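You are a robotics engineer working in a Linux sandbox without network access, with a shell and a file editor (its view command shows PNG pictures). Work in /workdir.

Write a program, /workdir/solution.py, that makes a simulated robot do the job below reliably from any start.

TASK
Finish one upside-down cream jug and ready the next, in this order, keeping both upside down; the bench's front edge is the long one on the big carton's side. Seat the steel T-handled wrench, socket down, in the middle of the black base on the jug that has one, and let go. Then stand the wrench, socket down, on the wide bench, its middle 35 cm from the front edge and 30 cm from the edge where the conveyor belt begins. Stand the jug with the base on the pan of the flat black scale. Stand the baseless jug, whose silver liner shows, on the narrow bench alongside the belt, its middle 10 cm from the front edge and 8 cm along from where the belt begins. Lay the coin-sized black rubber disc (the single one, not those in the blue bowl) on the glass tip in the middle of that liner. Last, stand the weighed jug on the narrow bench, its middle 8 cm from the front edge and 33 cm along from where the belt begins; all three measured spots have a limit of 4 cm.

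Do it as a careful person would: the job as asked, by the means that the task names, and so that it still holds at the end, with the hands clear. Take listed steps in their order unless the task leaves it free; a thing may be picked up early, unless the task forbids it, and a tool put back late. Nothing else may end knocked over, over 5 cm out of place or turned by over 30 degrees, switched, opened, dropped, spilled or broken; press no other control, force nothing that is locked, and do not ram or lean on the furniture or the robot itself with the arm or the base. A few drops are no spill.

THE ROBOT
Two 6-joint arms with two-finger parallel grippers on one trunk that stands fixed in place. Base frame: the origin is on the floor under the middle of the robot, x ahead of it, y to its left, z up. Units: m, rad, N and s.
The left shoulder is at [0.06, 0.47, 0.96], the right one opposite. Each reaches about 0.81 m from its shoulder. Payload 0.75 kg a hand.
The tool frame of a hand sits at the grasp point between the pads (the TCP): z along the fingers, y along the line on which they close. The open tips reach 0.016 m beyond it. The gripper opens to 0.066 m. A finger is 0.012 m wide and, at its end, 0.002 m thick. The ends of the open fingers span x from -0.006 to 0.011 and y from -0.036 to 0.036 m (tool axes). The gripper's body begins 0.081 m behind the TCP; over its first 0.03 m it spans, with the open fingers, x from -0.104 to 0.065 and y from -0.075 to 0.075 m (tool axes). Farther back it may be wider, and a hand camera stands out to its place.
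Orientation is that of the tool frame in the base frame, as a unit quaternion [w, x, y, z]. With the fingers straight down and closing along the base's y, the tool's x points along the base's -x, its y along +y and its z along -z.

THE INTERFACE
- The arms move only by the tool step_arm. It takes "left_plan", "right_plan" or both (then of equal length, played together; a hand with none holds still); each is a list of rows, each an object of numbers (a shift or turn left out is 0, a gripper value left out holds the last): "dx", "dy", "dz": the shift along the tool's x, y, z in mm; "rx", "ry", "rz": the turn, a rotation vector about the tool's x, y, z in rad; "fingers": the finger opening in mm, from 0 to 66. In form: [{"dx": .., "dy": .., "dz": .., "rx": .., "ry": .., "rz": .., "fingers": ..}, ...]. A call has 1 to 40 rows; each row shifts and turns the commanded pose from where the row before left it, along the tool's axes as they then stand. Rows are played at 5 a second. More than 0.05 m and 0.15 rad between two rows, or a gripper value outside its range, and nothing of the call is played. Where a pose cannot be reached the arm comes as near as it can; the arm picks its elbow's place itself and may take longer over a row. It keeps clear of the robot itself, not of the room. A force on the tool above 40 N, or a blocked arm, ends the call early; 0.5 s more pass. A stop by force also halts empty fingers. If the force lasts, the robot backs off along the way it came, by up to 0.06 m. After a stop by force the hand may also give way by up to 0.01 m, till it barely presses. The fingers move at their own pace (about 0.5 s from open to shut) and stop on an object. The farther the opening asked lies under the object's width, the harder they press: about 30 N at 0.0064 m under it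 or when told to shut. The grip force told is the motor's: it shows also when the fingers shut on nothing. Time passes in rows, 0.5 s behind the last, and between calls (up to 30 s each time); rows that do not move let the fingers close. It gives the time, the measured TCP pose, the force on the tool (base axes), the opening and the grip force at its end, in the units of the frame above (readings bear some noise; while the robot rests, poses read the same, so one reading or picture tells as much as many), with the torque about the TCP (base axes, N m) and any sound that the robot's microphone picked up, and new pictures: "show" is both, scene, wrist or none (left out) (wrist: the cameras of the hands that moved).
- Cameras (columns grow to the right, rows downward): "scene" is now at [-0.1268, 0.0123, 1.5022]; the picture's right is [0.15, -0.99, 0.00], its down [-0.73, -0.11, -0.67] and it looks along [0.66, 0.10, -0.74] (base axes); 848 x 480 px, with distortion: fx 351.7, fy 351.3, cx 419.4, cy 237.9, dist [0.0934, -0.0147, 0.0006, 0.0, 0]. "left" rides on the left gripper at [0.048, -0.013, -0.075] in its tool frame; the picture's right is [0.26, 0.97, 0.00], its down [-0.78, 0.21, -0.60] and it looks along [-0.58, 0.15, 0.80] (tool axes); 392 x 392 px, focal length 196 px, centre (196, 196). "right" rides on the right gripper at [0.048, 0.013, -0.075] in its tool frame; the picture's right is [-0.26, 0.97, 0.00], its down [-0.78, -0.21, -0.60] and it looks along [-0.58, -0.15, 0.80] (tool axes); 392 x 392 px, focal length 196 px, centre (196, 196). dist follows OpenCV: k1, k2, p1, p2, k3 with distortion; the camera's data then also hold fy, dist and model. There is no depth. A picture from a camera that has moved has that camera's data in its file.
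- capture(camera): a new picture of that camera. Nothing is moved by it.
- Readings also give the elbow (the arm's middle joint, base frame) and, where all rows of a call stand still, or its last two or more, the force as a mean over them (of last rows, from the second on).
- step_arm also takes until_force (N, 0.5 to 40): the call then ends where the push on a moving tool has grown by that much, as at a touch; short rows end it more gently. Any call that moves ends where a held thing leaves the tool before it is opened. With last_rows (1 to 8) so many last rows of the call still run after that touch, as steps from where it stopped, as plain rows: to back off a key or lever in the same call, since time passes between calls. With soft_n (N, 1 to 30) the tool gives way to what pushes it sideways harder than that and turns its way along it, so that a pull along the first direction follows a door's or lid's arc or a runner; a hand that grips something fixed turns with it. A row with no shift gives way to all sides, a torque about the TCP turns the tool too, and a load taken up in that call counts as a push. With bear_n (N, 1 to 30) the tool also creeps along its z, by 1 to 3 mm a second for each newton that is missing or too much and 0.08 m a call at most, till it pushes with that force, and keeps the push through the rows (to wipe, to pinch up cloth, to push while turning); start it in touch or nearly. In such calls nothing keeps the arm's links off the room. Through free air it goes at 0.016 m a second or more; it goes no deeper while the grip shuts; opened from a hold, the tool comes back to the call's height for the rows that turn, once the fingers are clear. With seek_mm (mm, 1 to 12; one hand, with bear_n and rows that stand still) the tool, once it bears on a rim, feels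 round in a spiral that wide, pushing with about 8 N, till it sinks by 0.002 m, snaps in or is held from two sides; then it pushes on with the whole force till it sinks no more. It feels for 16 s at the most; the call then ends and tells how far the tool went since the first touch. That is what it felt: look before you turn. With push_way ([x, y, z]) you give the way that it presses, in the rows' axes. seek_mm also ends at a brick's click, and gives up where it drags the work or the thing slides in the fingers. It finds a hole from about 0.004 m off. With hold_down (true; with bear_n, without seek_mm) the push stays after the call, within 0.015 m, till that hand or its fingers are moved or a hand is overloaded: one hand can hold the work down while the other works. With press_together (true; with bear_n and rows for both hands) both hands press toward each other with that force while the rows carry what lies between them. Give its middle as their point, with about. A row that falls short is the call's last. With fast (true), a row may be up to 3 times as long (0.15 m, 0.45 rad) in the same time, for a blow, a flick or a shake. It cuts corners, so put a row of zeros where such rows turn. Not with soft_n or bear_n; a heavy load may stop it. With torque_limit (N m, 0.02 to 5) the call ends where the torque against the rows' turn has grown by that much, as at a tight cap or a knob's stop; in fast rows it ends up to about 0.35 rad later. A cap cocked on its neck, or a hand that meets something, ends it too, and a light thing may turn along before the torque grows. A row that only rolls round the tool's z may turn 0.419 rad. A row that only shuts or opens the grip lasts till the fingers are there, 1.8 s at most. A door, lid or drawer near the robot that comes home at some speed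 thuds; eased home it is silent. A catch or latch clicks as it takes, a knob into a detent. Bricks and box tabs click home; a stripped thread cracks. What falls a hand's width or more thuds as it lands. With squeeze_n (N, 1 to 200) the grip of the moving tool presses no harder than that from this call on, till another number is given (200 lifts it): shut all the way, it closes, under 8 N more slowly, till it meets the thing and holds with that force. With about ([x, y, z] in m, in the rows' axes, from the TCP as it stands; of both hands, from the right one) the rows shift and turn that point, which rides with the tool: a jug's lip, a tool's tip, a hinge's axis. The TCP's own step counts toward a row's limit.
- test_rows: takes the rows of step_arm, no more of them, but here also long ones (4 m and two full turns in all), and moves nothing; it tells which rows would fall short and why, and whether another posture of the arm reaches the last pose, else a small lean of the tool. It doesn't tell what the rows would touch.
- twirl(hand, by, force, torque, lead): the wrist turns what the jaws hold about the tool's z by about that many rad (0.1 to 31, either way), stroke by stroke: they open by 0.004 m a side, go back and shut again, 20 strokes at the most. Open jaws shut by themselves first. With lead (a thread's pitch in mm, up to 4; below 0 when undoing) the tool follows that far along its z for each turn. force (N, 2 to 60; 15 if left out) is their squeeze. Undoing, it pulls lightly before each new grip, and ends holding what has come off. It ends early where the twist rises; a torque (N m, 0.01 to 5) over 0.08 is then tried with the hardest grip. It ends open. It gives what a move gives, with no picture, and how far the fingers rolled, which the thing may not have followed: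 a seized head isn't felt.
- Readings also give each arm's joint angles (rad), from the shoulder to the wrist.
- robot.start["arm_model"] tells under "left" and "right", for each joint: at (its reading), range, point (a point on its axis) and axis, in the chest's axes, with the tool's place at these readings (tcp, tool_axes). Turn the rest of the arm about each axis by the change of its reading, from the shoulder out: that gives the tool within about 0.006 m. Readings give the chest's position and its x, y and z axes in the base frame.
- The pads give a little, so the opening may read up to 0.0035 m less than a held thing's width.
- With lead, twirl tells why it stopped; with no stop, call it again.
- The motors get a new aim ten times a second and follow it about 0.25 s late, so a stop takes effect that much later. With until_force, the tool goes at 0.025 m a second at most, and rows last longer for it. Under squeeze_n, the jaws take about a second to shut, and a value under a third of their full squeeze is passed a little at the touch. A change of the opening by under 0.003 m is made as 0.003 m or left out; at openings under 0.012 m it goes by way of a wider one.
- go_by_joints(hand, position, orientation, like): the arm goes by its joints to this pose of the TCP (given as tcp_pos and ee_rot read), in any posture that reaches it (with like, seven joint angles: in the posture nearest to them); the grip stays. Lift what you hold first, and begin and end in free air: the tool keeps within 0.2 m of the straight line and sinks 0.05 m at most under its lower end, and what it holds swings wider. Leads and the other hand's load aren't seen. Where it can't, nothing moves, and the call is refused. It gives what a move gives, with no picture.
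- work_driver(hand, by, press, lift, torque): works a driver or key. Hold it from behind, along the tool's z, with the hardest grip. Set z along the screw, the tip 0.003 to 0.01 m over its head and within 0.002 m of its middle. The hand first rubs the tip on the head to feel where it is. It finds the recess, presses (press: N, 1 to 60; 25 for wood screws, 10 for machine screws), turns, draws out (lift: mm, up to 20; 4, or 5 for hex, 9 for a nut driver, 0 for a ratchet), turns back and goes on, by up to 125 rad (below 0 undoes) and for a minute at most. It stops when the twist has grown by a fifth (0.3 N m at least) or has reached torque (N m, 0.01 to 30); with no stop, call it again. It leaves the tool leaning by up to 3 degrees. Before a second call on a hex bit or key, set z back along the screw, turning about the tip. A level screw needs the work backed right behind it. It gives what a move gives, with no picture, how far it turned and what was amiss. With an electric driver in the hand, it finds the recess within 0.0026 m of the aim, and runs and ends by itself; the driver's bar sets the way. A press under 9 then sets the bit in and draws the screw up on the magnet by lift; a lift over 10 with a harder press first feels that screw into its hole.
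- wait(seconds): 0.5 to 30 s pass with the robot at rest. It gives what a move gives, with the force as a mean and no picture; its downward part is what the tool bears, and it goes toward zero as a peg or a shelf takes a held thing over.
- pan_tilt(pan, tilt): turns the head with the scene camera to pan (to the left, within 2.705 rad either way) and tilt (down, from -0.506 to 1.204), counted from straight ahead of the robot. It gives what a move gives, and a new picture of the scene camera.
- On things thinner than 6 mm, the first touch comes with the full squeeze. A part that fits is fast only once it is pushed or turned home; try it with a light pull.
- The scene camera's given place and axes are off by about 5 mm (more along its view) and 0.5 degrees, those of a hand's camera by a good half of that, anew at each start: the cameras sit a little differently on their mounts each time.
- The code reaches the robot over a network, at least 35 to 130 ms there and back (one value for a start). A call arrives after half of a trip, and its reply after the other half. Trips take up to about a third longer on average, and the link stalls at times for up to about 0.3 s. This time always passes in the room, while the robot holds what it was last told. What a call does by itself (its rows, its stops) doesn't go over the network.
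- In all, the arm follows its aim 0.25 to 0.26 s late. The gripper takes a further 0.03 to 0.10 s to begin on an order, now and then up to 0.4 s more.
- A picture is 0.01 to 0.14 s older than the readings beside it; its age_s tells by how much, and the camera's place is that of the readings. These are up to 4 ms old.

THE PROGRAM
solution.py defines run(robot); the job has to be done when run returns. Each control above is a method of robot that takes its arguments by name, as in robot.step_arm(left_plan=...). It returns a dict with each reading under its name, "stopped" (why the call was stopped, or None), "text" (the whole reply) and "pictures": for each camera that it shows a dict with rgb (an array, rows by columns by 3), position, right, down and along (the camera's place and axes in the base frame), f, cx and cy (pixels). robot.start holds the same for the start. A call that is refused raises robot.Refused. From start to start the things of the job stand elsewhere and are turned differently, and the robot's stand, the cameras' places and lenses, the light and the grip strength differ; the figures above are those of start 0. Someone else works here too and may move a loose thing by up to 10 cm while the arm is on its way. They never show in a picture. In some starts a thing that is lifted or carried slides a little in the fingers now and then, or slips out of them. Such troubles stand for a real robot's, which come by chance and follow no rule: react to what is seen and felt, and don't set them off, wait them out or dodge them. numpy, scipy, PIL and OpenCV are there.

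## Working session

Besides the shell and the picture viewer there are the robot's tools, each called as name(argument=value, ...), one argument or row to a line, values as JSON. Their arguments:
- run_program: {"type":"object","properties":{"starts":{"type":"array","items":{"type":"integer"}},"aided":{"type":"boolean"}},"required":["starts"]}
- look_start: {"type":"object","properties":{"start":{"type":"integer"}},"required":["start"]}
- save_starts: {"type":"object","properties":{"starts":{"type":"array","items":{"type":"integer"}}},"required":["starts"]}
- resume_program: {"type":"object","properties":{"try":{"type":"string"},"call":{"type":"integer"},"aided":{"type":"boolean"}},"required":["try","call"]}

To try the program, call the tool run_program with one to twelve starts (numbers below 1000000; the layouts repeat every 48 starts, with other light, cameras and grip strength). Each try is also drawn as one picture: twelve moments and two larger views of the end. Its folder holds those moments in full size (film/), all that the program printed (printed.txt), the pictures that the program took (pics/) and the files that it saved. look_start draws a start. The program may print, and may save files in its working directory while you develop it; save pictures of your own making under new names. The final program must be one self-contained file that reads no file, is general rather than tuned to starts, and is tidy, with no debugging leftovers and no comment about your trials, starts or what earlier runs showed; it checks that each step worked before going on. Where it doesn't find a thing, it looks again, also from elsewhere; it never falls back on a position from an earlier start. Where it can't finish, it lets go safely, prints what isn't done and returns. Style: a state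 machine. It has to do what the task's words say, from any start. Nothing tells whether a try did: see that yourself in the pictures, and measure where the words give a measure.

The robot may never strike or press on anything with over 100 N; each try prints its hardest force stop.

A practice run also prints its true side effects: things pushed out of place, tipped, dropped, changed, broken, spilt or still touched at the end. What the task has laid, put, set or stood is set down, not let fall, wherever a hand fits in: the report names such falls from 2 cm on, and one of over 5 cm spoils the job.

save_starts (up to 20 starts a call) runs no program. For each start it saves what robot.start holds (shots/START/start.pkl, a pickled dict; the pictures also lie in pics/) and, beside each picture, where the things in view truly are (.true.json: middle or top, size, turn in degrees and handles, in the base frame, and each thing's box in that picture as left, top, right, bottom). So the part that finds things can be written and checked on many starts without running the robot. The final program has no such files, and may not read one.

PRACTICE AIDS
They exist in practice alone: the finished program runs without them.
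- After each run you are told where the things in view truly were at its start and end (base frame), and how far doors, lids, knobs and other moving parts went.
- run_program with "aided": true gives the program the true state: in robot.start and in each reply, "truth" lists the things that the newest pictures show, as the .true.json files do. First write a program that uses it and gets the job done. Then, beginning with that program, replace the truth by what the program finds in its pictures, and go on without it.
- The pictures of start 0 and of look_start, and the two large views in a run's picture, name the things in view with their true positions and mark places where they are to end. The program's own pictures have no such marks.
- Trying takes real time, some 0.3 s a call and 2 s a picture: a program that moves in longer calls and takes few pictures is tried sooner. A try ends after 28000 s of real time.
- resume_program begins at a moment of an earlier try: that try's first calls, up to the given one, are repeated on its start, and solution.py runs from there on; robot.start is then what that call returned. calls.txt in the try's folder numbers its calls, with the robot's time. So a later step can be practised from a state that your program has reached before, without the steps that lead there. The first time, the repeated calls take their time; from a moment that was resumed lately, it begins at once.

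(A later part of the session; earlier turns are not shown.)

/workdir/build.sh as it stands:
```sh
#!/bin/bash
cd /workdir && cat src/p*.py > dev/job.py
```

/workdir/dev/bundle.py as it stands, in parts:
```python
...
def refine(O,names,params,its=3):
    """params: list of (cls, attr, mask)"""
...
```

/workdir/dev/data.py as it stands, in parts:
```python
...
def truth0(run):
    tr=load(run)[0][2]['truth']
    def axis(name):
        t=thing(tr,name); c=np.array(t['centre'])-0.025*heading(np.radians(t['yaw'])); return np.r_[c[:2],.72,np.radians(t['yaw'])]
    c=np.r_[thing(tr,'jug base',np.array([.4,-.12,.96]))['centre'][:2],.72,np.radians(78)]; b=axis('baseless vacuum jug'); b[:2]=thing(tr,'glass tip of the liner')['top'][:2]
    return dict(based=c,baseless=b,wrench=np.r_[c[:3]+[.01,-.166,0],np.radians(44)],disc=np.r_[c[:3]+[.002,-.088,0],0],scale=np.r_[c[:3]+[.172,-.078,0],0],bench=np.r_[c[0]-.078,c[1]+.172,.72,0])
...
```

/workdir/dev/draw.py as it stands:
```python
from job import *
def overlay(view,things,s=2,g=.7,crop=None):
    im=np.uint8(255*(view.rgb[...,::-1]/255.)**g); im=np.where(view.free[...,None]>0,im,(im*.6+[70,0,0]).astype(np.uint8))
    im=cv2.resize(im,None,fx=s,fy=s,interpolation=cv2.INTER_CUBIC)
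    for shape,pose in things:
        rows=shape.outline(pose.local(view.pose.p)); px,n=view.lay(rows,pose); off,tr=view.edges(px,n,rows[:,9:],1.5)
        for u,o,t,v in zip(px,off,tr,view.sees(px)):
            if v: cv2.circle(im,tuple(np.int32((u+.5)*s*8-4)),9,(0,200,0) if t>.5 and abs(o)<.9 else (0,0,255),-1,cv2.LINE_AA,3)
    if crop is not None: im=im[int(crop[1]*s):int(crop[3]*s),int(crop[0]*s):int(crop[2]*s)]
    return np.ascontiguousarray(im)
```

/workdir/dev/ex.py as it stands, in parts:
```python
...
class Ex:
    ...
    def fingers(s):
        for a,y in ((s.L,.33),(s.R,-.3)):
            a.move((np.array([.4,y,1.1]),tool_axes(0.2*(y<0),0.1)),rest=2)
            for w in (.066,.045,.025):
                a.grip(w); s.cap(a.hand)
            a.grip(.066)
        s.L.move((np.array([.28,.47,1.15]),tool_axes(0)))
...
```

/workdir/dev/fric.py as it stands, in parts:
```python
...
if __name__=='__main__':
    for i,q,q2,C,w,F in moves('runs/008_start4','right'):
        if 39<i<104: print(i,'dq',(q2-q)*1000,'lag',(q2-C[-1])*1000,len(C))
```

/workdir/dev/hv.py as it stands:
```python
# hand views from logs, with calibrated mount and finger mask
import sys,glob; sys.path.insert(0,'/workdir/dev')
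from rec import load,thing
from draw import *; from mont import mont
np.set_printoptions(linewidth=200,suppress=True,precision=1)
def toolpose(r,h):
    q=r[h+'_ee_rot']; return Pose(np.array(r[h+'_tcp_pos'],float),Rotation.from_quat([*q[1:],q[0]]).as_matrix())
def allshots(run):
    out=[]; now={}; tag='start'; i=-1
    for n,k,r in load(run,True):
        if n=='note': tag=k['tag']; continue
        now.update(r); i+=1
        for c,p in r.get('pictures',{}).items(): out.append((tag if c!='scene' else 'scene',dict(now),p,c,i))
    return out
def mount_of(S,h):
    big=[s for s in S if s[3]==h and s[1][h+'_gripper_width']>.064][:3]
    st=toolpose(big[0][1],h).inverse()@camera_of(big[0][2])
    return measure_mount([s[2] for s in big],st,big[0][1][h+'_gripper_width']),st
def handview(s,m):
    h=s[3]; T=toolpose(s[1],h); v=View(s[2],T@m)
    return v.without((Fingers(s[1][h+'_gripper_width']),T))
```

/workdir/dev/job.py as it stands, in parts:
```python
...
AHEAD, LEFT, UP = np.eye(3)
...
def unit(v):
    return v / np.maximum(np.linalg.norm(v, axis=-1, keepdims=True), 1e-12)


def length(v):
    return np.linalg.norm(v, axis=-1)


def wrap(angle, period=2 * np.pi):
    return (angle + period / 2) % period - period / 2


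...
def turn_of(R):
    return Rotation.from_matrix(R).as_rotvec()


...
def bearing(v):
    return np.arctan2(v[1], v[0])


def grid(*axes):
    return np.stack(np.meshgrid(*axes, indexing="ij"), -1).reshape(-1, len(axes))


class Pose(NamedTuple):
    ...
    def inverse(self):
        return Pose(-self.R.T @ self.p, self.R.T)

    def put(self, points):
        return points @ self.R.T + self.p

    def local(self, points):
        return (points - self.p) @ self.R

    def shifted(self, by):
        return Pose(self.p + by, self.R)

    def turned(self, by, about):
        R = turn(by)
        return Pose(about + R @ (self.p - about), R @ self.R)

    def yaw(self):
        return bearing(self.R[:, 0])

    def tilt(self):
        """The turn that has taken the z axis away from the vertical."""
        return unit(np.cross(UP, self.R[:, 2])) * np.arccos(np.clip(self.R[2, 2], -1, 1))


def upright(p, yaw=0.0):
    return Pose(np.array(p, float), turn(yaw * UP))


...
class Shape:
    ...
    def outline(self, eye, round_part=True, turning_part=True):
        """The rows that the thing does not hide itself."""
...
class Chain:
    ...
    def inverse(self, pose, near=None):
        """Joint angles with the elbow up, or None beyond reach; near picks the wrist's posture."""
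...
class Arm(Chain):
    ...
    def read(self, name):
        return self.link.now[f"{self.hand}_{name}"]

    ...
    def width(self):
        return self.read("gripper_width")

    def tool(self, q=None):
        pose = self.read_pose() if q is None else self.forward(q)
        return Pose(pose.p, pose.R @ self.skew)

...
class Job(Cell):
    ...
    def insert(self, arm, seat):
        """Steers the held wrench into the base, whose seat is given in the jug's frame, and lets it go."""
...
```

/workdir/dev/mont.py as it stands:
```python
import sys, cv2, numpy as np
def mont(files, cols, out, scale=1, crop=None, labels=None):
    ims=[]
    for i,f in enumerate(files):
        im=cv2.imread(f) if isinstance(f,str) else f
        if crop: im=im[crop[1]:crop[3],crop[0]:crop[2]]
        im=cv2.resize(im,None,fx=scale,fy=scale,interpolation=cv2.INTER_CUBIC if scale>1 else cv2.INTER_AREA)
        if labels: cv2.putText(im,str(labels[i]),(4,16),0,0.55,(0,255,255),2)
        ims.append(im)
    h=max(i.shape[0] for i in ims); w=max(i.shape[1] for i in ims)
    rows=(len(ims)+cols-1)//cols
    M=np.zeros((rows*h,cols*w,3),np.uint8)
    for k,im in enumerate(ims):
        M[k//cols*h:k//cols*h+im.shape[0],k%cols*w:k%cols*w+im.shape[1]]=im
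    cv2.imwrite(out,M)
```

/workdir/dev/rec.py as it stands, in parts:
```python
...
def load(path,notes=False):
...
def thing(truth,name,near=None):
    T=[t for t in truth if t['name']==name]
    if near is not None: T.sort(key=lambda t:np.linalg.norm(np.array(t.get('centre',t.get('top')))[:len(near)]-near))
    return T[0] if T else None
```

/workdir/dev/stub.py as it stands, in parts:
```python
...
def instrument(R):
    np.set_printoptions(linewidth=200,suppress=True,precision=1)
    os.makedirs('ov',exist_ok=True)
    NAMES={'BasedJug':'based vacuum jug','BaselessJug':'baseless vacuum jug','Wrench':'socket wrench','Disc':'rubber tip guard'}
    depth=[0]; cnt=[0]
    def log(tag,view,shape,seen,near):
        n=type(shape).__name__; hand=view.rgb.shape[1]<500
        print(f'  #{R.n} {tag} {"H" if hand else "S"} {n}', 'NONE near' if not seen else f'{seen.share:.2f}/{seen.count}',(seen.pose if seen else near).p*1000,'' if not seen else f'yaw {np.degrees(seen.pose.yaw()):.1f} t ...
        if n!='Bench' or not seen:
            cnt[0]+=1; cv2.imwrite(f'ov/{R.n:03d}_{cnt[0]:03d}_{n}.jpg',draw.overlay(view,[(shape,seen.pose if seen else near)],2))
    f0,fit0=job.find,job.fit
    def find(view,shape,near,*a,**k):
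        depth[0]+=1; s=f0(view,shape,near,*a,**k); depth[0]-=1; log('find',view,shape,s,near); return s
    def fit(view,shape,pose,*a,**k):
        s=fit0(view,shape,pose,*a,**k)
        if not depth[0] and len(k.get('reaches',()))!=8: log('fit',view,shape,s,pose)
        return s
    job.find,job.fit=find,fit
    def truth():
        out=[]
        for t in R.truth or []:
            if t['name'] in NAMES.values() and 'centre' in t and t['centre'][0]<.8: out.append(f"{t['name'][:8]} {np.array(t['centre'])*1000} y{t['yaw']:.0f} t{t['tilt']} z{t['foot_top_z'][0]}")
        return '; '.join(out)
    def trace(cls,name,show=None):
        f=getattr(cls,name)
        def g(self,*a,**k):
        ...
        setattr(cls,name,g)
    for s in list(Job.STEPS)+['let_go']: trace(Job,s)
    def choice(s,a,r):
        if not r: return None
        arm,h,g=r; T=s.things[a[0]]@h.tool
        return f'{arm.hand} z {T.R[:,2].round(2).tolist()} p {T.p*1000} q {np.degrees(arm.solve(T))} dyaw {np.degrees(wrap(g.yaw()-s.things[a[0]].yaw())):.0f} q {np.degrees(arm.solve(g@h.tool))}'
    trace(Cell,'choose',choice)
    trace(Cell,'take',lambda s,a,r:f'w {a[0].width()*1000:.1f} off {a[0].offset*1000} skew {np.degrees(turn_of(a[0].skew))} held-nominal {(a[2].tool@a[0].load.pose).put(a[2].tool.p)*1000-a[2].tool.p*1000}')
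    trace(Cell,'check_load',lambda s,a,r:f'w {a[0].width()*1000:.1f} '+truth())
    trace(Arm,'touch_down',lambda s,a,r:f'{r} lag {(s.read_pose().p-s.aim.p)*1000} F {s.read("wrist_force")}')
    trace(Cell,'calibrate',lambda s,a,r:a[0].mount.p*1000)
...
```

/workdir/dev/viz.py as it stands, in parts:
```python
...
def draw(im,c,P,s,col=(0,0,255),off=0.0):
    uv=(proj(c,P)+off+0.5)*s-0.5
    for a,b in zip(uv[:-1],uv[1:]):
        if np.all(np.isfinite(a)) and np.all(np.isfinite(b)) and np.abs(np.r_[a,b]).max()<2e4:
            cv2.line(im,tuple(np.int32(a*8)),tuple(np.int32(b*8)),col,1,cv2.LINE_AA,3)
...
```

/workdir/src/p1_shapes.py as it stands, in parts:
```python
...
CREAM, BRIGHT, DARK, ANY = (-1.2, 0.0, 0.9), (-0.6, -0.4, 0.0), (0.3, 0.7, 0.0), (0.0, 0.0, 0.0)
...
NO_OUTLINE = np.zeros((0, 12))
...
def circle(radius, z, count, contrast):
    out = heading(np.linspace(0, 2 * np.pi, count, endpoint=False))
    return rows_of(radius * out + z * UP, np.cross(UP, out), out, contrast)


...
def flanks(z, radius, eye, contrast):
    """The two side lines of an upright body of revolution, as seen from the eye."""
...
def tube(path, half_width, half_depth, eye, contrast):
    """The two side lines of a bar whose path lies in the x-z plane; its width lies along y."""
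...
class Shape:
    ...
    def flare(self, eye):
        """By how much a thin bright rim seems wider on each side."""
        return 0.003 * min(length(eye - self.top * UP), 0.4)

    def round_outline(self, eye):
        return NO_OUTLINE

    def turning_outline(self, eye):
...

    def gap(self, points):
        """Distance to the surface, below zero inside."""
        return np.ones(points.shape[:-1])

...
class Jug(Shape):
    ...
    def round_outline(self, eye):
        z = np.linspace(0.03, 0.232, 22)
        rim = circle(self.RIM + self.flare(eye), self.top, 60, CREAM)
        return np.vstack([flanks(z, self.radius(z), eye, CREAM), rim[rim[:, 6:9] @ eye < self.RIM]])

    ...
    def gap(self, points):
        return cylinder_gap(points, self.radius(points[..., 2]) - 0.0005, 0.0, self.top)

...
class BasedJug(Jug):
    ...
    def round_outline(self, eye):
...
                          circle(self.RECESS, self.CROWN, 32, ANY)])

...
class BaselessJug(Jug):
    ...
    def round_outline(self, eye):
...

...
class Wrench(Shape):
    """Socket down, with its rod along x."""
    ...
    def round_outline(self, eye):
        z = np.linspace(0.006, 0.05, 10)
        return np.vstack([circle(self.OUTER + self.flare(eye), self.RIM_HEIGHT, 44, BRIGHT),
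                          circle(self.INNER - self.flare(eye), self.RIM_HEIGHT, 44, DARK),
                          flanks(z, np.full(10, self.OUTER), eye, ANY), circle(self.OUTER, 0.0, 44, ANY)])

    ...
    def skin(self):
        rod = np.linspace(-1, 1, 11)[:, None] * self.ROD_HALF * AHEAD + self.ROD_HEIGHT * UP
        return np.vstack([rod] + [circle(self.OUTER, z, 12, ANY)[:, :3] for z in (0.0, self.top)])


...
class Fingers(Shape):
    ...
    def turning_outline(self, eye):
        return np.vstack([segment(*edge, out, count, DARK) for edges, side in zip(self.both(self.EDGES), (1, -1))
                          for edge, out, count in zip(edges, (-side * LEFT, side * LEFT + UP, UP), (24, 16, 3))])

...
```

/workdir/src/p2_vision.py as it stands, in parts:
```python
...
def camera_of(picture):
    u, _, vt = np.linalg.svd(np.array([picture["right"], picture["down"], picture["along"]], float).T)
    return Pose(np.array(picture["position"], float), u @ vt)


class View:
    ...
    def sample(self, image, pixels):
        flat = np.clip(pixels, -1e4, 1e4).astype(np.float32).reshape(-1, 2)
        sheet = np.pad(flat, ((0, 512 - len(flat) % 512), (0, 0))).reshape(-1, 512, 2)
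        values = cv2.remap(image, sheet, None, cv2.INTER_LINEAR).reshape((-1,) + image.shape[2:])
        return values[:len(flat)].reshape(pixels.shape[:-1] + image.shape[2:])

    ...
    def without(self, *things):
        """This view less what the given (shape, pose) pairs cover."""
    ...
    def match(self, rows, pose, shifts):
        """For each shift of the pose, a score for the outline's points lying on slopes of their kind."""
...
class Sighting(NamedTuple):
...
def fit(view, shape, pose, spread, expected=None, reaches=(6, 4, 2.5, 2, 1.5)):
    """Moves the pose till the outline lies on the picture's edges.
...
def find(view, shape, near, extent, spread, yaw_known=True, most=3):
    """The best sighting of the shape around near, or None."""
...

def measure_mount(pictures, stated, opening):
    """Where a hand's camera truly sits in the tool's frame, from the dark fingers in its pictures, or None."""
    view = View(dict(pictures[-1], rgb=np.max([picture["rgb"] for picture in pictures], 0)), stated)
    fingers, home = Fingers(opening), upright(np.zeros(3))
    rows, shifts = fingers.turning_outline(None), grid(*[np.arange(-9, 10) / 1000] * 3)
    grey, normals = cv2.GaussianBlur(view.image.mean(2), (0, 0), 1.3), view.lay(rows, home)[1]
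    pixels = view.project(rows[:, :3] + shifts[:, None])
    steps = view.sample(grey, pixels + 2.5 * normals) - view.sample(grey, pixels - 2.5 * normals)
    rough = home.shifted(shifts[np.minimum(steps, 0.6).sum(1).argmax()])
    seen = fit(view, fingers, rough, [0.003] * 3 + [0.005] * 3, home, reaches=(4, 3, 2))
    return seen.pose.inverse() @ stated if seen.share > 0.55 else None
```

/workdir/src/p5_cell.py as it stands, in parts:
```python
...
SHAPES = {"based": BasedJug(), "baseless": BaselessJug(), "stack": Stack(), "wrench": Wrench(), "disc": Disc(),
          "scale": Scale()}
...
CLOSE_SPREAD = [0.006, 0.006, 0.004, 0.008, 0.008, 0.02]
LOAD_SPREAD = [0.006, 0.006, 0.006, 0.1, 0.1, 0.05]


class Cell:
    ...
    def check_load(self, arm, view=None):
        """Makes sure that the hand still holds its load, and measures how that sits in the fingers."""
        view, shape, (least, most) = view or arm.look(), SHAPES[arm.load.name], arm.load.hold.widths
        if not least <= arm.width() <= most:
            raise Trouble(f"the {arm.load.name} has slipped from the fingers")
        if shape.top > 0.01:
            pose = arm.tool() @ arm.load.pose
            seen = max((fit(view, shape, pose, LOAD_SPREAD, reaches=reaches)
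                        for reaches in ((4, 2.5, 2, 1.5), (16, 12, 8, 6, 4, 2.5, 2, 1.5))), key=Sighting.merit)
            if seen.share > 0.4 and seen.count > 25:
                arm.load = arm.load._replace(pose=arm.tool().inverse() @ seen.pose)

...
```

```bash
cd /workdir && head -34 runs/014_start4/out.txt | cut -c1-230; cat > dev/ov.py <<'E'
import sys,glob,os; sys.path.insert(0,'/workdir/dev')
from mont import mont; import cv2
# usage: ov.py run cols scale pattern...   (call numbers, optionally with shape: 23 or 23W)
run=sys.argv[1]
run=max(glob.glob('runs/*/'),key=os.path.getmtime) if run=='last' else sorted(glob.glob('runs/'+run+('' if 'start' in run else '*')))[0]
F=[]
for a in sys.argv[4:]:
    n=int(''.join(c for c in a if c.isdigit())); t=''.join(c for c in a if not c.isdigit())
    F+=sorted(glob.glob(f'{run}/ov/{n:03d}_*_{t}*'))
ims=[cv2.imread(f) for f in F]; ims=[i[:520] if i.shape[1]<900 else i[200:720,450:1234] for i in ims]
mont(ims,int(sys.argv[2]),'view/a.png',scale=float(sys.argv[3]),labels=[os.path.basename(f)[:3]+os.path.basename(f)[7:-4] for f in F])
E
ls runs/014_start4/ov | head -14 | tr '\n' ' '
```

```text
#0 prepare t=0.0 socket w [ 388. -288.  756.] y-136 t0 z0.72; based va [383. -98. 841.] y78 t0 z0.72; baseless [454. 110. 841.] y180 t0 z0.72; rubber t [ 380. -210.  724.] y-90 t0 z0.72
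  #4 fit H Fingers 0.98/84 [ 3.1 -5.2 -6.7] yaw 0.1 tilt [-0. -0.] d [ 0.1 -0.2  1.3]
  #0-4 calibrate [ 44.9  -8.  -67.9] cpu 0.2
  #8 fit H Fingers 0.84/72 [ 8.3  5.7 -6.7] yaw 0.7 tilt [-0.1 -0.1] d [ 0.3  0.7 -0.7]
  #4-8 calibrate [ 41.8   7.2 -67.2] cpu 0.2
#8 seat_wrench t=16.7 socket w [ 388. -288.  756.] y-136 t0 z0.72; based va [383. -98. 841.] y78 t0 z0.72; baseless [454. 110. 841.] y180 t0 z0.72; rubber t [ 380. -210.  724.] y-90 t0 z0.72
  #11 find S Bench 0.76/128 [296.6  40.1 719.9] yaw 0.2 tilt [0.  0.1] d [-33.4  40.1  -0.1]
  #11 find S BasedJug 0.76/179 [ 365.6 -126.6  729.7] yaw 76.9 tilt [-0.2 -0.1] d [-171.6 -166.6    9.8]
  #11 find S BaselessJug 0.69/118 [460.1 103.  733.8] yaw 179.9 tilt [ 0.  -0.1] d [-77.1  62.2  13.9]
  #11 find S Stack 0.86/70 [ 474.6 -471.7  700. ] yaw 0.2 tilt [-0.1 -0. ] d [ -62.1 -512.2  -20. ]
  #11 find S Wrench NONE near [ 372.6 -128.1  963.9] 
  #11 find S Wrench 0.80/144 [ 386.5 -296.9  717.1] yaw 45.5 tilt [0. 0.] d [-150.1 -337.7   -2.8]
  #11-11 choose right z [0.1, 0.11, -0.99] p [ 385.8 -294.6  788.7] q [ 26.8  19.6 122.4   5.5  30.  -23.2] dyaw -14 q [48.6 15.2 75.5 -2.5 81.1 16.9] cpu 0.1
  #13 find H Wrench 0.81/146 [ 401.8 -284.5  711.4] yaw 46.6 tilt [-0.6 -2.1] d [15.  12.  -8.5]
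  #15 find H Wrench 0.66/109 [ 392.9 -282.5  713.7] yaw 46.6 tilt [-0.1  0. ] d [-0.6 -0.3  2.7]
  #11-22 take w 6.4 off [ 8.9 13.7 -9. ] skew [-1.9  1.   0.3] held-nominal [-1.5  0.1 -0.2] cpu 0.3
  #24 fit H Wrench 0.27/26 [ 386.9 -287.6  734.5] yaw 47.8 tilt [-1.5  2. ] d [-0.3  0.3  1.8]
  #23-24 check_load w 6.4 socket w [ 387. -293.  777.] y-135 t1 z0.739; based va [383. -98. 841.] y78 t0 z0.72; baseless [454. 110. 841.] y180 t0 z0.72; rubber t [ 380. -210.  724.] y-90 t0 z0.72 cpu 0.1
  #27 fit H Wrench 0.33/33 [ 382.1 -117.2 1025.4] yaw 31.2 tilt [-2.2 -0.6] d [-0.2  0.8 -0.4]
  #27-27 check_load w 6.4 socket w [ 381. -125. 1070.] y-150 t2 z1.031; based va [383. -98. 841.] y78 t0 z0.72; baseless [454. 110. 841.] y180 t0 z0.72; rubber t [ 380. -210.  724.] y-90 t0 z0.72 cpu 0.1
  #27 find H BasedJug 0.82/45 [ 378.  -104.7  719.3] yaw 80.0 tilt [2.  0.3] d [-2.1  1.3  8.2]
  #29 fit H Wrench 0.52/51 [ 381.9 -118.2  992.6] yaw 34.9 tilt [0.1 0.1] d [-0.1 -0.1  0.7]
  #29-29 check_load w 6.4 socket w [ 379. -125. 1039.] y-149 t0 z1.002; based va [383. -98. 841.] y78 t0 z0.72; baseless [454. 110. 841.] y180 t0 z0.72; rubber t [ 380. -210.  724.] y-90 t0 z0.72 cpu 0.0
  #29 find H BasedJug 0.71/37 [ 379.8 -117.8  718.5] yaw 79.9 tilt [-0.1 -0.1] d [-0.7  0.2 -0.7]
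  #31 fit H Wrench 0.65/65 [ 379.3 -117.6  976.5] yaw 34.8 tilt [0.  0.1] d [0.1 0.  0. ]
  #31-31 check_load w 6.4 socket w [ 377. -123. 1018.] y-150 t0 z0.981; based va [383. -98. 841.] y78 t0 z0.72; baseless [454. 110. 841.] y180 t0 z0.72; rubber t [ 380. -210.  724.] y-90 t0 z0.72 cpu 0.0
  #31 find H BasedJug NONE near [ 379.4 -117.6  718.5] 
Trouble while seating the wrench in the base: the based is not where it was.
#31 let_go t=63.3 
  #33 fit H Wrench 0.46/45 [ 394.3 -279.8  756. ] yaw 46.3 tilt [ 0.7 -0.7] d [ 0.1  0.  -0.2]
  #32-33 check_load w 6.4 socket w [ 390. -283.  797.] y-141 t2 z0.758; based va [383. -98. 841.] y78 t0 z0.72; baseless [454. 110. 841.] y180 t0 z0.72; rubber t [ 380. -210.  724.] y-90 t0 z0.72 cpu 0.1
  #35 fit H Wrench 0.48/46 [ 392.6 -283.4  736.1] yaw 47.4 tilt [-0.2 -0.4] d [-0.1  0.2 -0.2]
  #34-35 check_load w 6.4 socket w [ 388. -286.  777.] y-140 t1 z0.74; based va [383. -98. 841.] y78 t0 z0.72; baseless [454. 110. 841.] y180 t0 z0.72; rubber t [ 380. -210.  724.] y-90 t0 z0.72 cpu 0.1
  #36-42 touch_down True lag [1.3 1.6 7.9] F [-11.9, -5.6, 14.3] cpu 0.0
004_001_Fingers.jpg 008_002_Fingers.jpg 011_003_BasedJug.jpg 011_004_BaselessJug.jpg 011_005_Stack.jpg 011_006_Wrench.jpg 011_007_Wrench.jpg 013_008_Wrench.jpg 015_009_Wrench.jpg 024_010_Wrench.jpg 027_011_Wrench.jpg 027_012_BasedJug.jpg 029_013_Wrench.jpg 029_014_BasedJug.jpg 
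```

```bash
cd /workdir && python3 dev/ov.py 014 3 0.66 8 15 24 27 29 31
```

```text
(no output)
```

View /workdir/view/a.png

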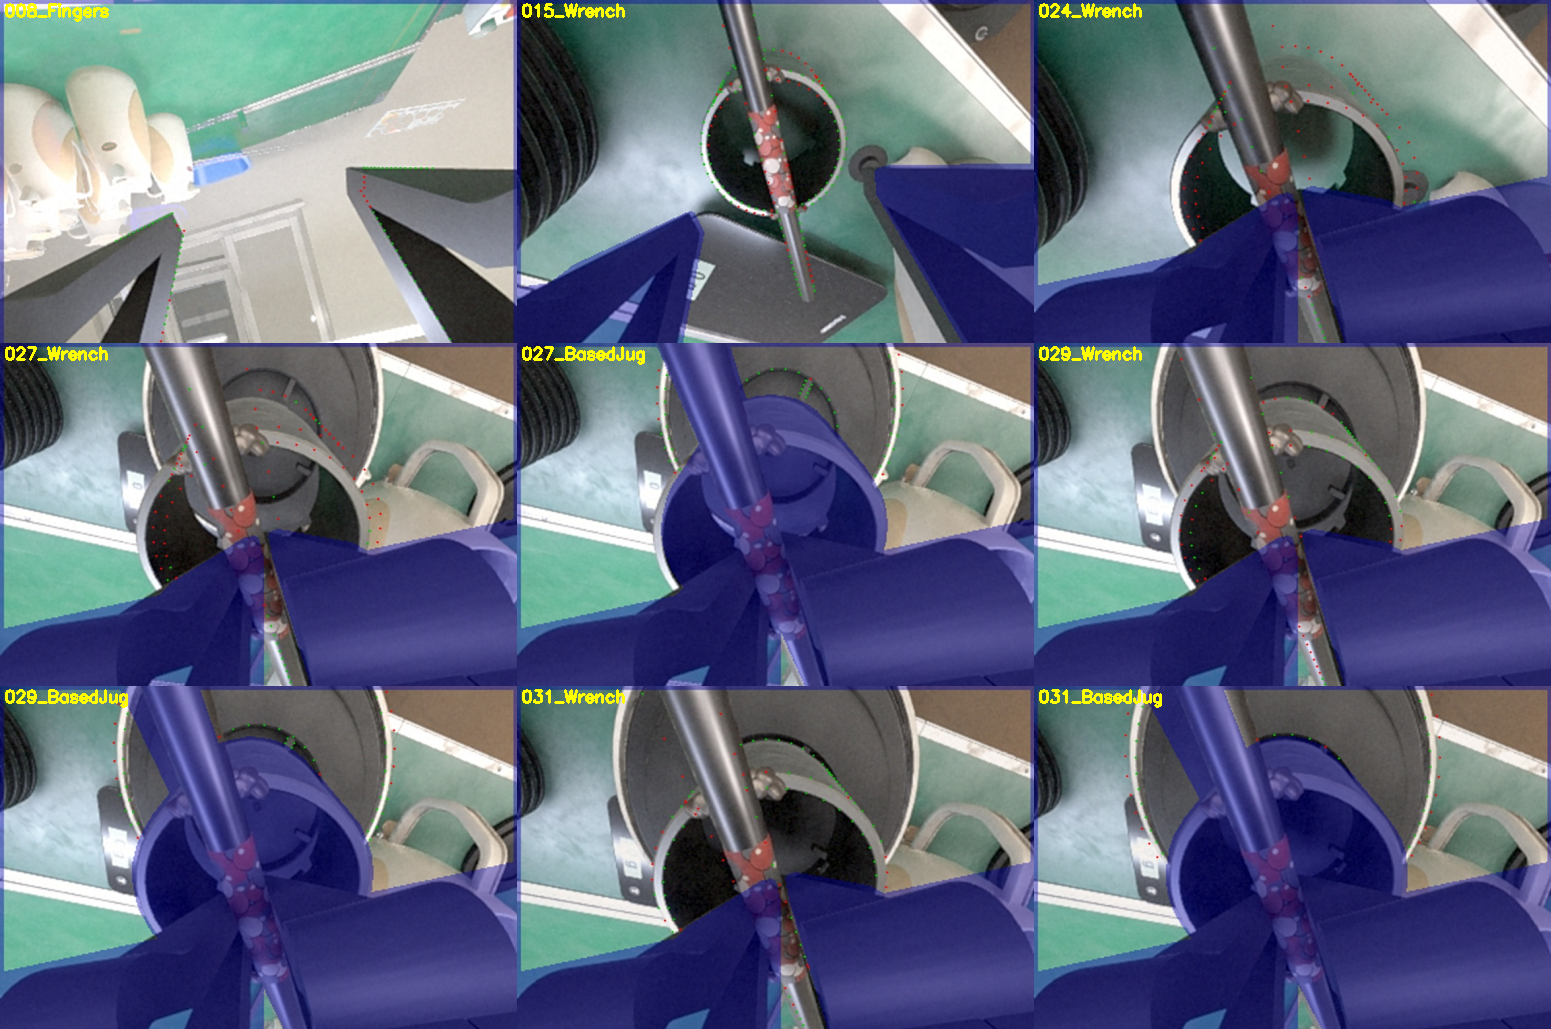

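```bash
cd /workdir && python3 - <<'E'
def rep(a,b):
    global s
    assert a in s,a
    s=s.replace(a,b)
s=open('src/p2_vision.py').read()
rep('''    rows, shifts = fingers.turning_outline(None), grid(*[np.arange(-9, 10) / 1000] * 3)
''','''    rows, shifts = fingers.turning_outline(None), grid(*[np.arange(-10, 11) / 1000] * 3)
    rows = rows[rows[:, 2] > 0.0]
''')
rep('''    steps = view.sample(grey, pixels + 2.5 * normals) - view.sample(grey, pixels - 2.5 * normals)
    rough = home.shifted(shifts[np.minimum(steps, 0.6).sum(1).argmax()])
    seen = fit(view, fingers, rough, [0.003] * 3 + [0.005] * 3, home, reaches=(4, 3, 2))''','''    outside = np.minimum(view.sample(grey, pixels + 2 * normals), view.sample(grey, pixels + 6 * normals))
    rough = home.shifted(shifts[(outside - view.sample(grey, pixels - 2 * normals)).sum(1).argmax()])
    seen = fit(view, fingers, rough, [0.003] * 3 + [0.005] * 3, home, reaches=(3, 2.5, 2))''')
rep("seen.share > 0.55 else None","seen.share > 0.7 else None")
open('src/p2_vision.py','w').write(s)
s=open('src/p1_shapes.py').read()
rep("(24, 16, 3)","(30, 16, 6)")
rep('''    def round_outline(self, eye):
        return NO_OUTLINE
''','''    def dense(self, count, eye):
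        """The number of points on a line: more of them from close by, where only a part is in view."""
        return int(count * np.clip(0.3 / length(eye - self.top * UP), 1, 2.5))

    def round_outline(self, eye):
        return NO_OUTLINE
''')
rep("self.top, 60, CREAM)","self.top, self.dense(60, eye), CREAM)")
rep('''        return np.vstack([super().round_outline(eye), circle(self.BORE - self.flare(eye), self.top, 70, DARK),
                          circle(self.RECESS, self.CROWN, 32, ANY)])''','''        return np.vstack([super().round_outline(eye), circle(self.RECESS, self.CROWN, self.dense(32, eye), ANY),
                          circle(self.BORE - self.flare(eye), self.top, self.dense(70, eye), DARK)])''')
rep('''        return np.vstack([super().round_outline(eye), circle(self.BORE - self.flare(eye), self.top, 50, ANY)])''','''        bore = circle(self.BORE - self.flare(eye), self.top, self.dense(40, eye), ANY)
        return np.vstack([super().round_outline(eye), bore])''')
i=s.index("        z = np.linspace(0.006, 0.05, 10)"); j=s.index("    def gap(self, points):\n        on_rod")
s=s[:i]+'''        count, z = self.dense(40, eye), np.linspace(0.006, 0.05, self.dense(8, eye))
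        return np.vstack([circle(self.OUTER + self.flare(eye), self.RIM_HEIGHT, count, BRIGHT),
                          circle(self.INNER - self.flare(eye), self.RIM_HEIGHT, count, DARK),
                          flanks(z, np.full(len(z), self.OUTER), eye, ANY), circle(self.OUTER, 0.0, count, ANY)])

    def rod(self, count):
        return np.linspace(-1, 1, count)[:, None] * (self.ROD_HALF - 0.004) * AHEAD + self.ROD_HEIGHT * UP

    def turning_outline(self, eye):
        return tube(self.rod(self.dense(36, eye)), self.ROD_RADIUS, self.ROD_RADIUS, eye, ANY)

    def hulls(self, eye):
        rod = self.rod(23)[:, None] + np.roll(circle(self.ROD_RADIUS, 0.0, 8, ANY)[:, :3], 1, 1)
        return [self.round_outline(eye)[:, :3], rod.reshape(-1, 3)]

'''+s[j:]
rep('''        rod = np.linspace(-1, 1, 11)[:, None] * self.ROD_HALF * AHEAD + self.ROD_HEIGHT * UP
        return np.vstack([rod] +''','''        return np.vstack([self.rod(11)] +''')
open('src/p1_shapes.py','w').write(s)
s=open('dev/draw.py').read()
rep(",9,(0,200,0)",",12,(0,200,0)")
open('dev/draw.py','w').write(s)
E
./build.sh; cat > dev/t_hold.py <<'E'
from hv import *
S=allshots('runs/014_start4'); R=[s for s in S if s[3]=='right' and s[4]>0]; print([s[4] for s in R][:9])
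st=toolpose(R[0][1],'right').inverse()@camera_of(R[0][2]); m=measure_mount([s[2] for s in R[:2]],st,.066); print((m.p-st.p)*1000)
by={s[4]:s for s in R}; W,J=Wrench(),BasedJug(); ims=[]
T=toolpose(by[31][1],'right'); held=T.inverse()@upright([.3793,-.1176,.9765],.6); jug=upright([.3794,-.1176,.7185],1.39)
for i in (24,27,29,31):
    v=handview(by[i],m); T=toolpose(by[i][1],'right')
    w=fit(v,W,T@held,[.006]*3+[.1,.1,.05],reaches=(16,12,8,6,4,2.5,2,1.5)); held=T.inverse()@w.pose; print(i,'W',round(w.share,2),w.count,held.p*1000,np.degrees(turn_of(held.R)))
    if i>24:
        j=find(v.without((W,w.pose)),J,jug,(.02,.02,.01),[.02,.02,.015,.04,.04,.06]); jug=j.pose; print(' J',round(j.share,2),j.count,jug.put(.242*UP)*1000,np.degrees(jug.tilt()),'rel',(jug.inverse()@w.pose).p*1000)
    if i in(27,31): ims.append(overlay(v,[(W,w.pose),(J,jug)],3,crop=(60,0,325,200)))
mont(ims,2,'view/a.png')
E
python3 dev/t_hold.py
```

```text
[6, 8, 13, 15, 24, 27, 29, 31, 33]
[-5.8 -1.7 -1.8]
24 W 0.41 79 [  9.3 -12.4  64.5] [ -11.9 -175.9  -14.5]
27 W 0.54 95 [10.6  3.3 54.7] [ -10.5 -176.8    5.4]
 J 0.79 54 [ 378.5 -114.2  968.3] [ 1.9 -0.9  0. ] rel [  3.8  -5.2 312.5]
29 W 0.56 100 [10.8  3.2 54.7] [ -10.3 -176.5    5.3]
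 J 0.76 62 [ 377.2 -114.4  968.4] [ 0.8 -2.   0. ] rel [  2.9  -3.8 281.6]
31 W 0.69 118 [15.2  0.4 56.3] [ -10.6 -172.2    1.4]
 J 0.55 52 [ 376.6 -114.7  967.8] [ 0.9 -2.1  0. ] rel [ -0.1  -0.  258.8]
```

View /workdir/view/a.png

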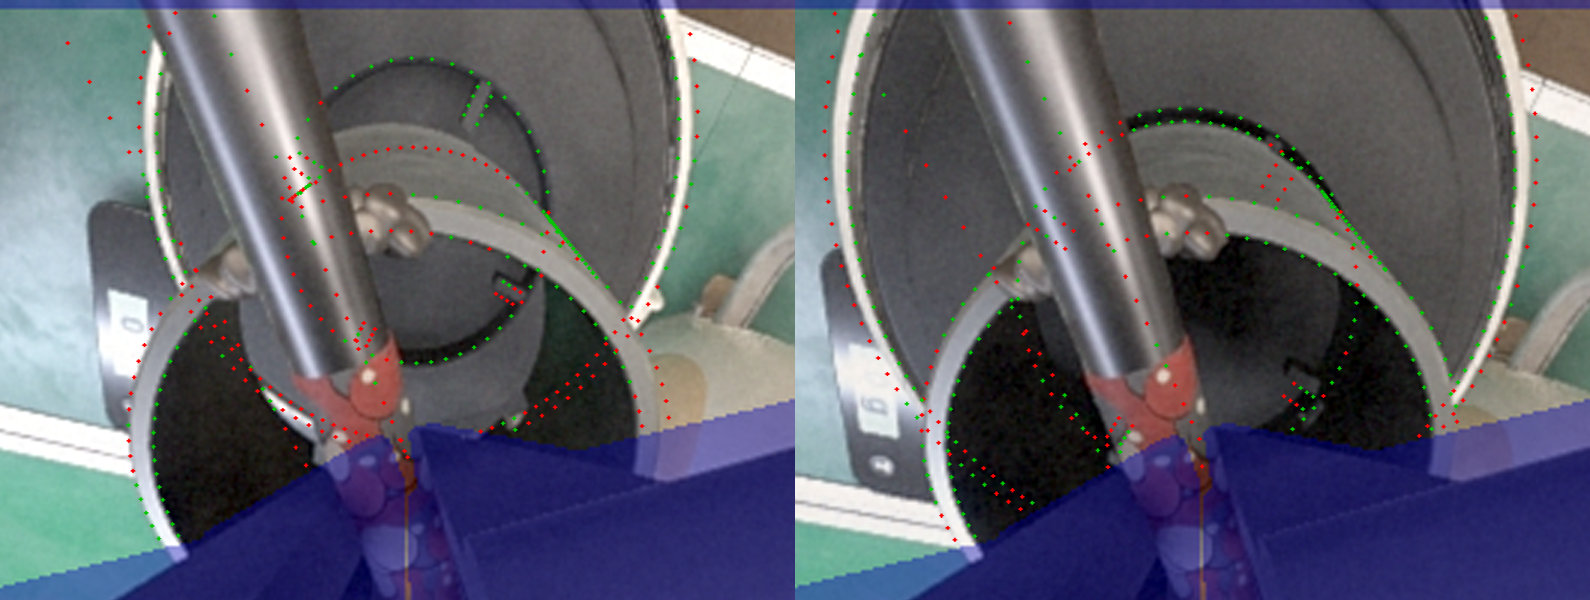

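```bash
cd /workdir && python3 - <<'E'
def rep(a,b):
    global s
    assert a in s,a
    s=s.replace(a,b)
s=open('src/p2_vision.py').read()
rep('''def measure_mount(''','''def find_held(view, shape, tool, last):
    """The best sighting of a thing that may have slid or swung between the pads since its last pose."""
    shifts, tried = grid(np.linspace(-0.009, 0.009, 13), [0.0], np.linspace(-0.006, 0.012, 10)) @ tool.R.T, []
    level = unit(np.cross(tool.R[:, 1], UP))
    for swing, roll in grid(np.linspace(-0.24, 0.24, 9), np.linspace(-0.12, 0.12, 7)):
        pose = last.turned(swing * tool.R[:, 1] + roll * level, tool.p)
        scores = view.match(shape.outline(pose.local(view.pose.p), turning_part=False), pose, shifts)
        tried.append((scores.max(), pose.shifted(shifts[scores.argmax()])))
    starts = [pose for _, pose in sorted(tried, key=lambda item: -item[0])[:3]]
    return max((fit(view, shape, pose, [0.004, 0.004, 0.004, 0.06, 0.06, 0.015]) for pose in (last, *starts)),
               key=Sighting.merit)


def measure_mount(''')
open('src/p2_vision.py','w').write(s)
s=open('src/p5_cell.py').read()
rep('''            pose = arm.tool() @ arm.load.pose
            seen = max((fit(view, shape, pose, LOAD_SPREAD, reaches=reaches)
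                        for reaches in ((4, 2.5, 2, 1.5), (16, 12, 8, 6, 4, 2.5, 2, 1.5))), key=Sighting.merit)
''','''            seen = find_held(view, shape, arm.tool(), arm.tool() @ arm.load.pose)
''')
rep("LOAD_SPREAD = [0.006, 0.006, 0.006, 0.1, 0.1, 0.05]\n","")
open('src/p5_cell.py','w').write(s)
s=open('dev/stub.py').read()
rep("    job.find,job.fit=find,fit","""    fh0=job.find_held
    def find_held(view,shape,tool,last):
        depth[0]+=1; s=fh0(view,shape,tool,last); depth[0]-=1; log('held',view,shape,s,last); return s
    job.find,job.fit,job.find_held=find,fit,find_held""")
rep("""f'w {a[0].width()*1000:.1f} '+truth())""","""f'w {a[0].width()*1000:.1f} '+truth(a[0].load.name))""")
rep("def truth():","def truth(only=None):")
rep("""if t['name'] in NAMES.values() and""","""if t['name'] in (NAMES.values() if only is None else [NAMES[type(SHAPES[only]).__name__]]) and""")
open('dev/stub.py','w').write(s)
E
./build.sh; cat > dev/t_hold.py <<'E'
from hv import *; import bundle,time
W,J=Wrench(),BasedJug(); O=[]; ims=[]
def truthpose(r,name):
    t=thing(r['truth'],name,np.array([.4,-.12,.96])); return t
for run,calls in (('runs/014_start4',range(24,100)),('runs/008_start4',range(47,126))):
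    S=allshots(run); R=[s for s in S if s[3]=='right' and s[4]>0]; st=toolpose(R[0][1],'right').inverse()@camera_of(R[0][2])
    if '014' in run: m=measure_mount([s[2] for s in R[:2]],st,.066)
    for s in R:
        T=toolpose(s[1],'right')
        if s[4] not in calls or s[1]['right_gripper_width']>.01 or T.p[2]<1: continue
        v=handview(s,m); yaw=bearing(-T.R[:,0]); t=time.time()
        w=find_held(v,W,T,upright(T.p+T.R@[.002,0,.002]-.0665*UP,yaw)); t=time.time()-t; u=v.without((W,w.pose))
        j=find(u,J,upright([.378,-.118,.72],1.37),(.02,.02,.01),[.02,.02,.015,.04,.04,.06])
        tw=thing(s[1]['truth'],'socket wrench'); tj=thing(s[1]['truth'],'jug base',np.array([.4,-.12,.96]))
        if not j: print(s[4],'no jug'); continue
        print(s[4],f'W {w.share:.2f} {w.count} {t:.1f}s J {j.share:.2f} {j.count}',np.degrees(j.pose.tilt()[:2]),'rel',(j.pose.R@(j.pose.inverse()@w.pose).put(.036*UP)-j.pose.R[:,2]*.28)*1000,np.degrees(wrap(w.pose.yaw()-j.pose.yaw())).round(1),'true',tw and (np.array(tw['centre'])-tj['centre']-[0,0,.04])*1000,tw and (tw['yaw']+180-tj['yaw'],tw['tilt']))
        O+=[['wrench',v,w.pose,'right','',w.pose],['based',u,j.pose,'right','',j.pose]]
A=slice(None)
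bundle.SP=[.02,.02,.5,.05,.05,.1]
bundle.refine(O,('based',),[(Jug,'RIM',A),(Jug,'BORE',A),(BasedJug,'CROWN',A)],3)
bundle.refine(O,('wrench',),[(Wrench,a,A) for a in('INNER','RIM_HEIGHT','ROD_HEIGHT','ROD_RADIUS')],3)
for k in (0,4,-8,-2): ims.append(overlay(O[k][1],[(W,O[k][2])],3,crop=(60,0,325,170)))
mont(ims,2,'view/a.png')
E
python3 dev/t_hold.py
```

```text
27 W 0.48 93 0.5s J 0.79 53 [ 1.4 -0.9] rel [-0.2 -6.6 63.2] -48.0 true [ 3. -3. 70.] (-48.0, 2)
29 W 0.76 133 0.6s J 0.74 64 [ 0.6 -2. ] rel [ 1.1 -3.4 35.3] -47.7 true [ 1. -3. 39.] (-47.0, 0)
31 W 0.79 137 0.5s J 0.62 59 [ 0.7 -1.8] rel [-0.3 -0.8 14.8] -40.7 true [-1. -1. 18.] (-48.0, 0)
62 W 0.78 153 0.5s J 0.75 38 [ 1.3 -0.7] rel [ 3.6 -0.6 62.7] -55.2 true [ 6. -1. 67.] (-49.0, 2)
93 W 0.80 156 0.6s J 0.73 38 [0.4 1.3] rel [ 2.  -2.9 59.7] -55.0 true [ 7. -2. 63.] (-49.0, 2)
47 W 0.84 154 0.5s J 0.68 71 [ 0.9 -1.7] rel [ 3.9 -4.8 36.7] -52.1 true [ 4. -6. 40.] (-45.0, 3)
55 W 0.85 157 0.7s J 0.76 74 [-0.2 -0.9] rel [-3.3  3.  35.2] -46.1 true [-3.  4. 39.] (-45.0, 3)
63 W 0.83 152 0.6s J 0.70 69 [-0.2 -1.3] rel [-3.   1.1 37.6] -46.4 true [-3.  2. 41.] (-45.0, 2)
71 W 0.83 153 0.5s J 0.72 76 [ 0.8 -1.9] rel [ 0.8  0.1 34. ] -45.4 true [ 0.  0. 37.] (-45.0, 2)
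77 W 0.82 149 0.6s J 0.68 78 [ 1. -2.] rel [ 0.7  1.1 12. ] -45.1 true [-1.  0. 15.] (-45.0, 2)
81 W 0.82 149 0.5s J 0.69 80 [ 1.  -1.9] rel [ 2.4  2.1 11.1] -45.6 true [ 1.  1. 13.] (-45.0, 3)
86 W 0.80 146 0.5s J 0.67 78 [ 1.  -2.1] rel [ 1.2  2.1 11.6] -45.3 true [ 0.  1. 14.] (-45.0, 2)
88 W 0.84 153 0.6s J 0.63 78 [ 1.  -1.9] rel [2.1 1.6 5. ] -36.9 true [0. 1. 7.] (-45.0, 3)
90 W 0.84 153 0.6s J 0.63 77 [ 1.  -1.9] rel [1.3 1.9 3.1] -37.9 true [0. 1. 5.] (-46.0, 3)
92 W 0.86 156 0.6s J 0.48 54 [-1.5  1.5] rel [-4.1 -1.7 -2.2] -37.5 true [0. 1. 0.] (-45.0, 1)
95 W 0.84 152 0.6s J 0.65 64 [ 0.6 -1. ] rel [-3.2  0.7 11.8] -37.5 true [-4.  0. 14.] (-45.0, 1)
103 W 0.86 154 0.5s J 0.64 71 [ 1.2 -2. ] rel [ 0.8  1.2 11.9] -39.6 true [ 0.  0. 14.] (-40.0, 1)
105 W 0.84 150 0.6s J 0.66 80 [ 1.1 -2. ] rel [2.  1.5 6.9] -34.4 true [1. 0. 9.] (-40.0, 1)
107 W 0.84 152 0.5s J 0.63 76 [ 1.  -2.1] rel [2.6 2.2 5.7] -39.8 true [1. 1. 8.] (-40.0, 1)
109 W 0.79 141 0.5s J 0.63 78 [ 1. -2.] rel [2.5 2.1 5.9] -40.7 true [1. 1. 8.] (-40.0, 1)
111 W 0.86 154 0.5s J 0.60 64 [ 1.4 -2.2] rel [0.1 0.1 6.4] -32.7 true [-1. -1.  9.] (-42.0, 0)
117 W 0.86 154 0.4s J 0.61 62 [ 0.9 -1.2] rel [-4.1 -1.3 10.9] -27.6 true [-5. -2. 14.] (-37.0, 0)
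123 W 0.86 154 0.5s J 0.64 64 [ 0.9 -1.1] rel [-1.9 -1.5 11.1] -27.7 true [-2. -2. 14.] (-37.0, 0)
125 W 0.87 155 0.4s J 0.59 66 [ 1.2 -2. ] rel [ 0.5 -0.2  6.8] -27.8 true [-1. -1.  9.] (-37.0, 1)
0 24 share 0.666
1 24 share 0.831
2 24 share 0.845
Jug RIM 74.5
Jug BORE 72.4
BasedJug CROWN 253.5
0 24 share 0.809
1 24 share 0.797
2 24 share 0.792
Wrench INNER 32.4
Wrench RIM_HEIGHT 58.8
Wrench ROD_HEIGHT 66.3
Wrench ROD_RADIUS 5.3
```

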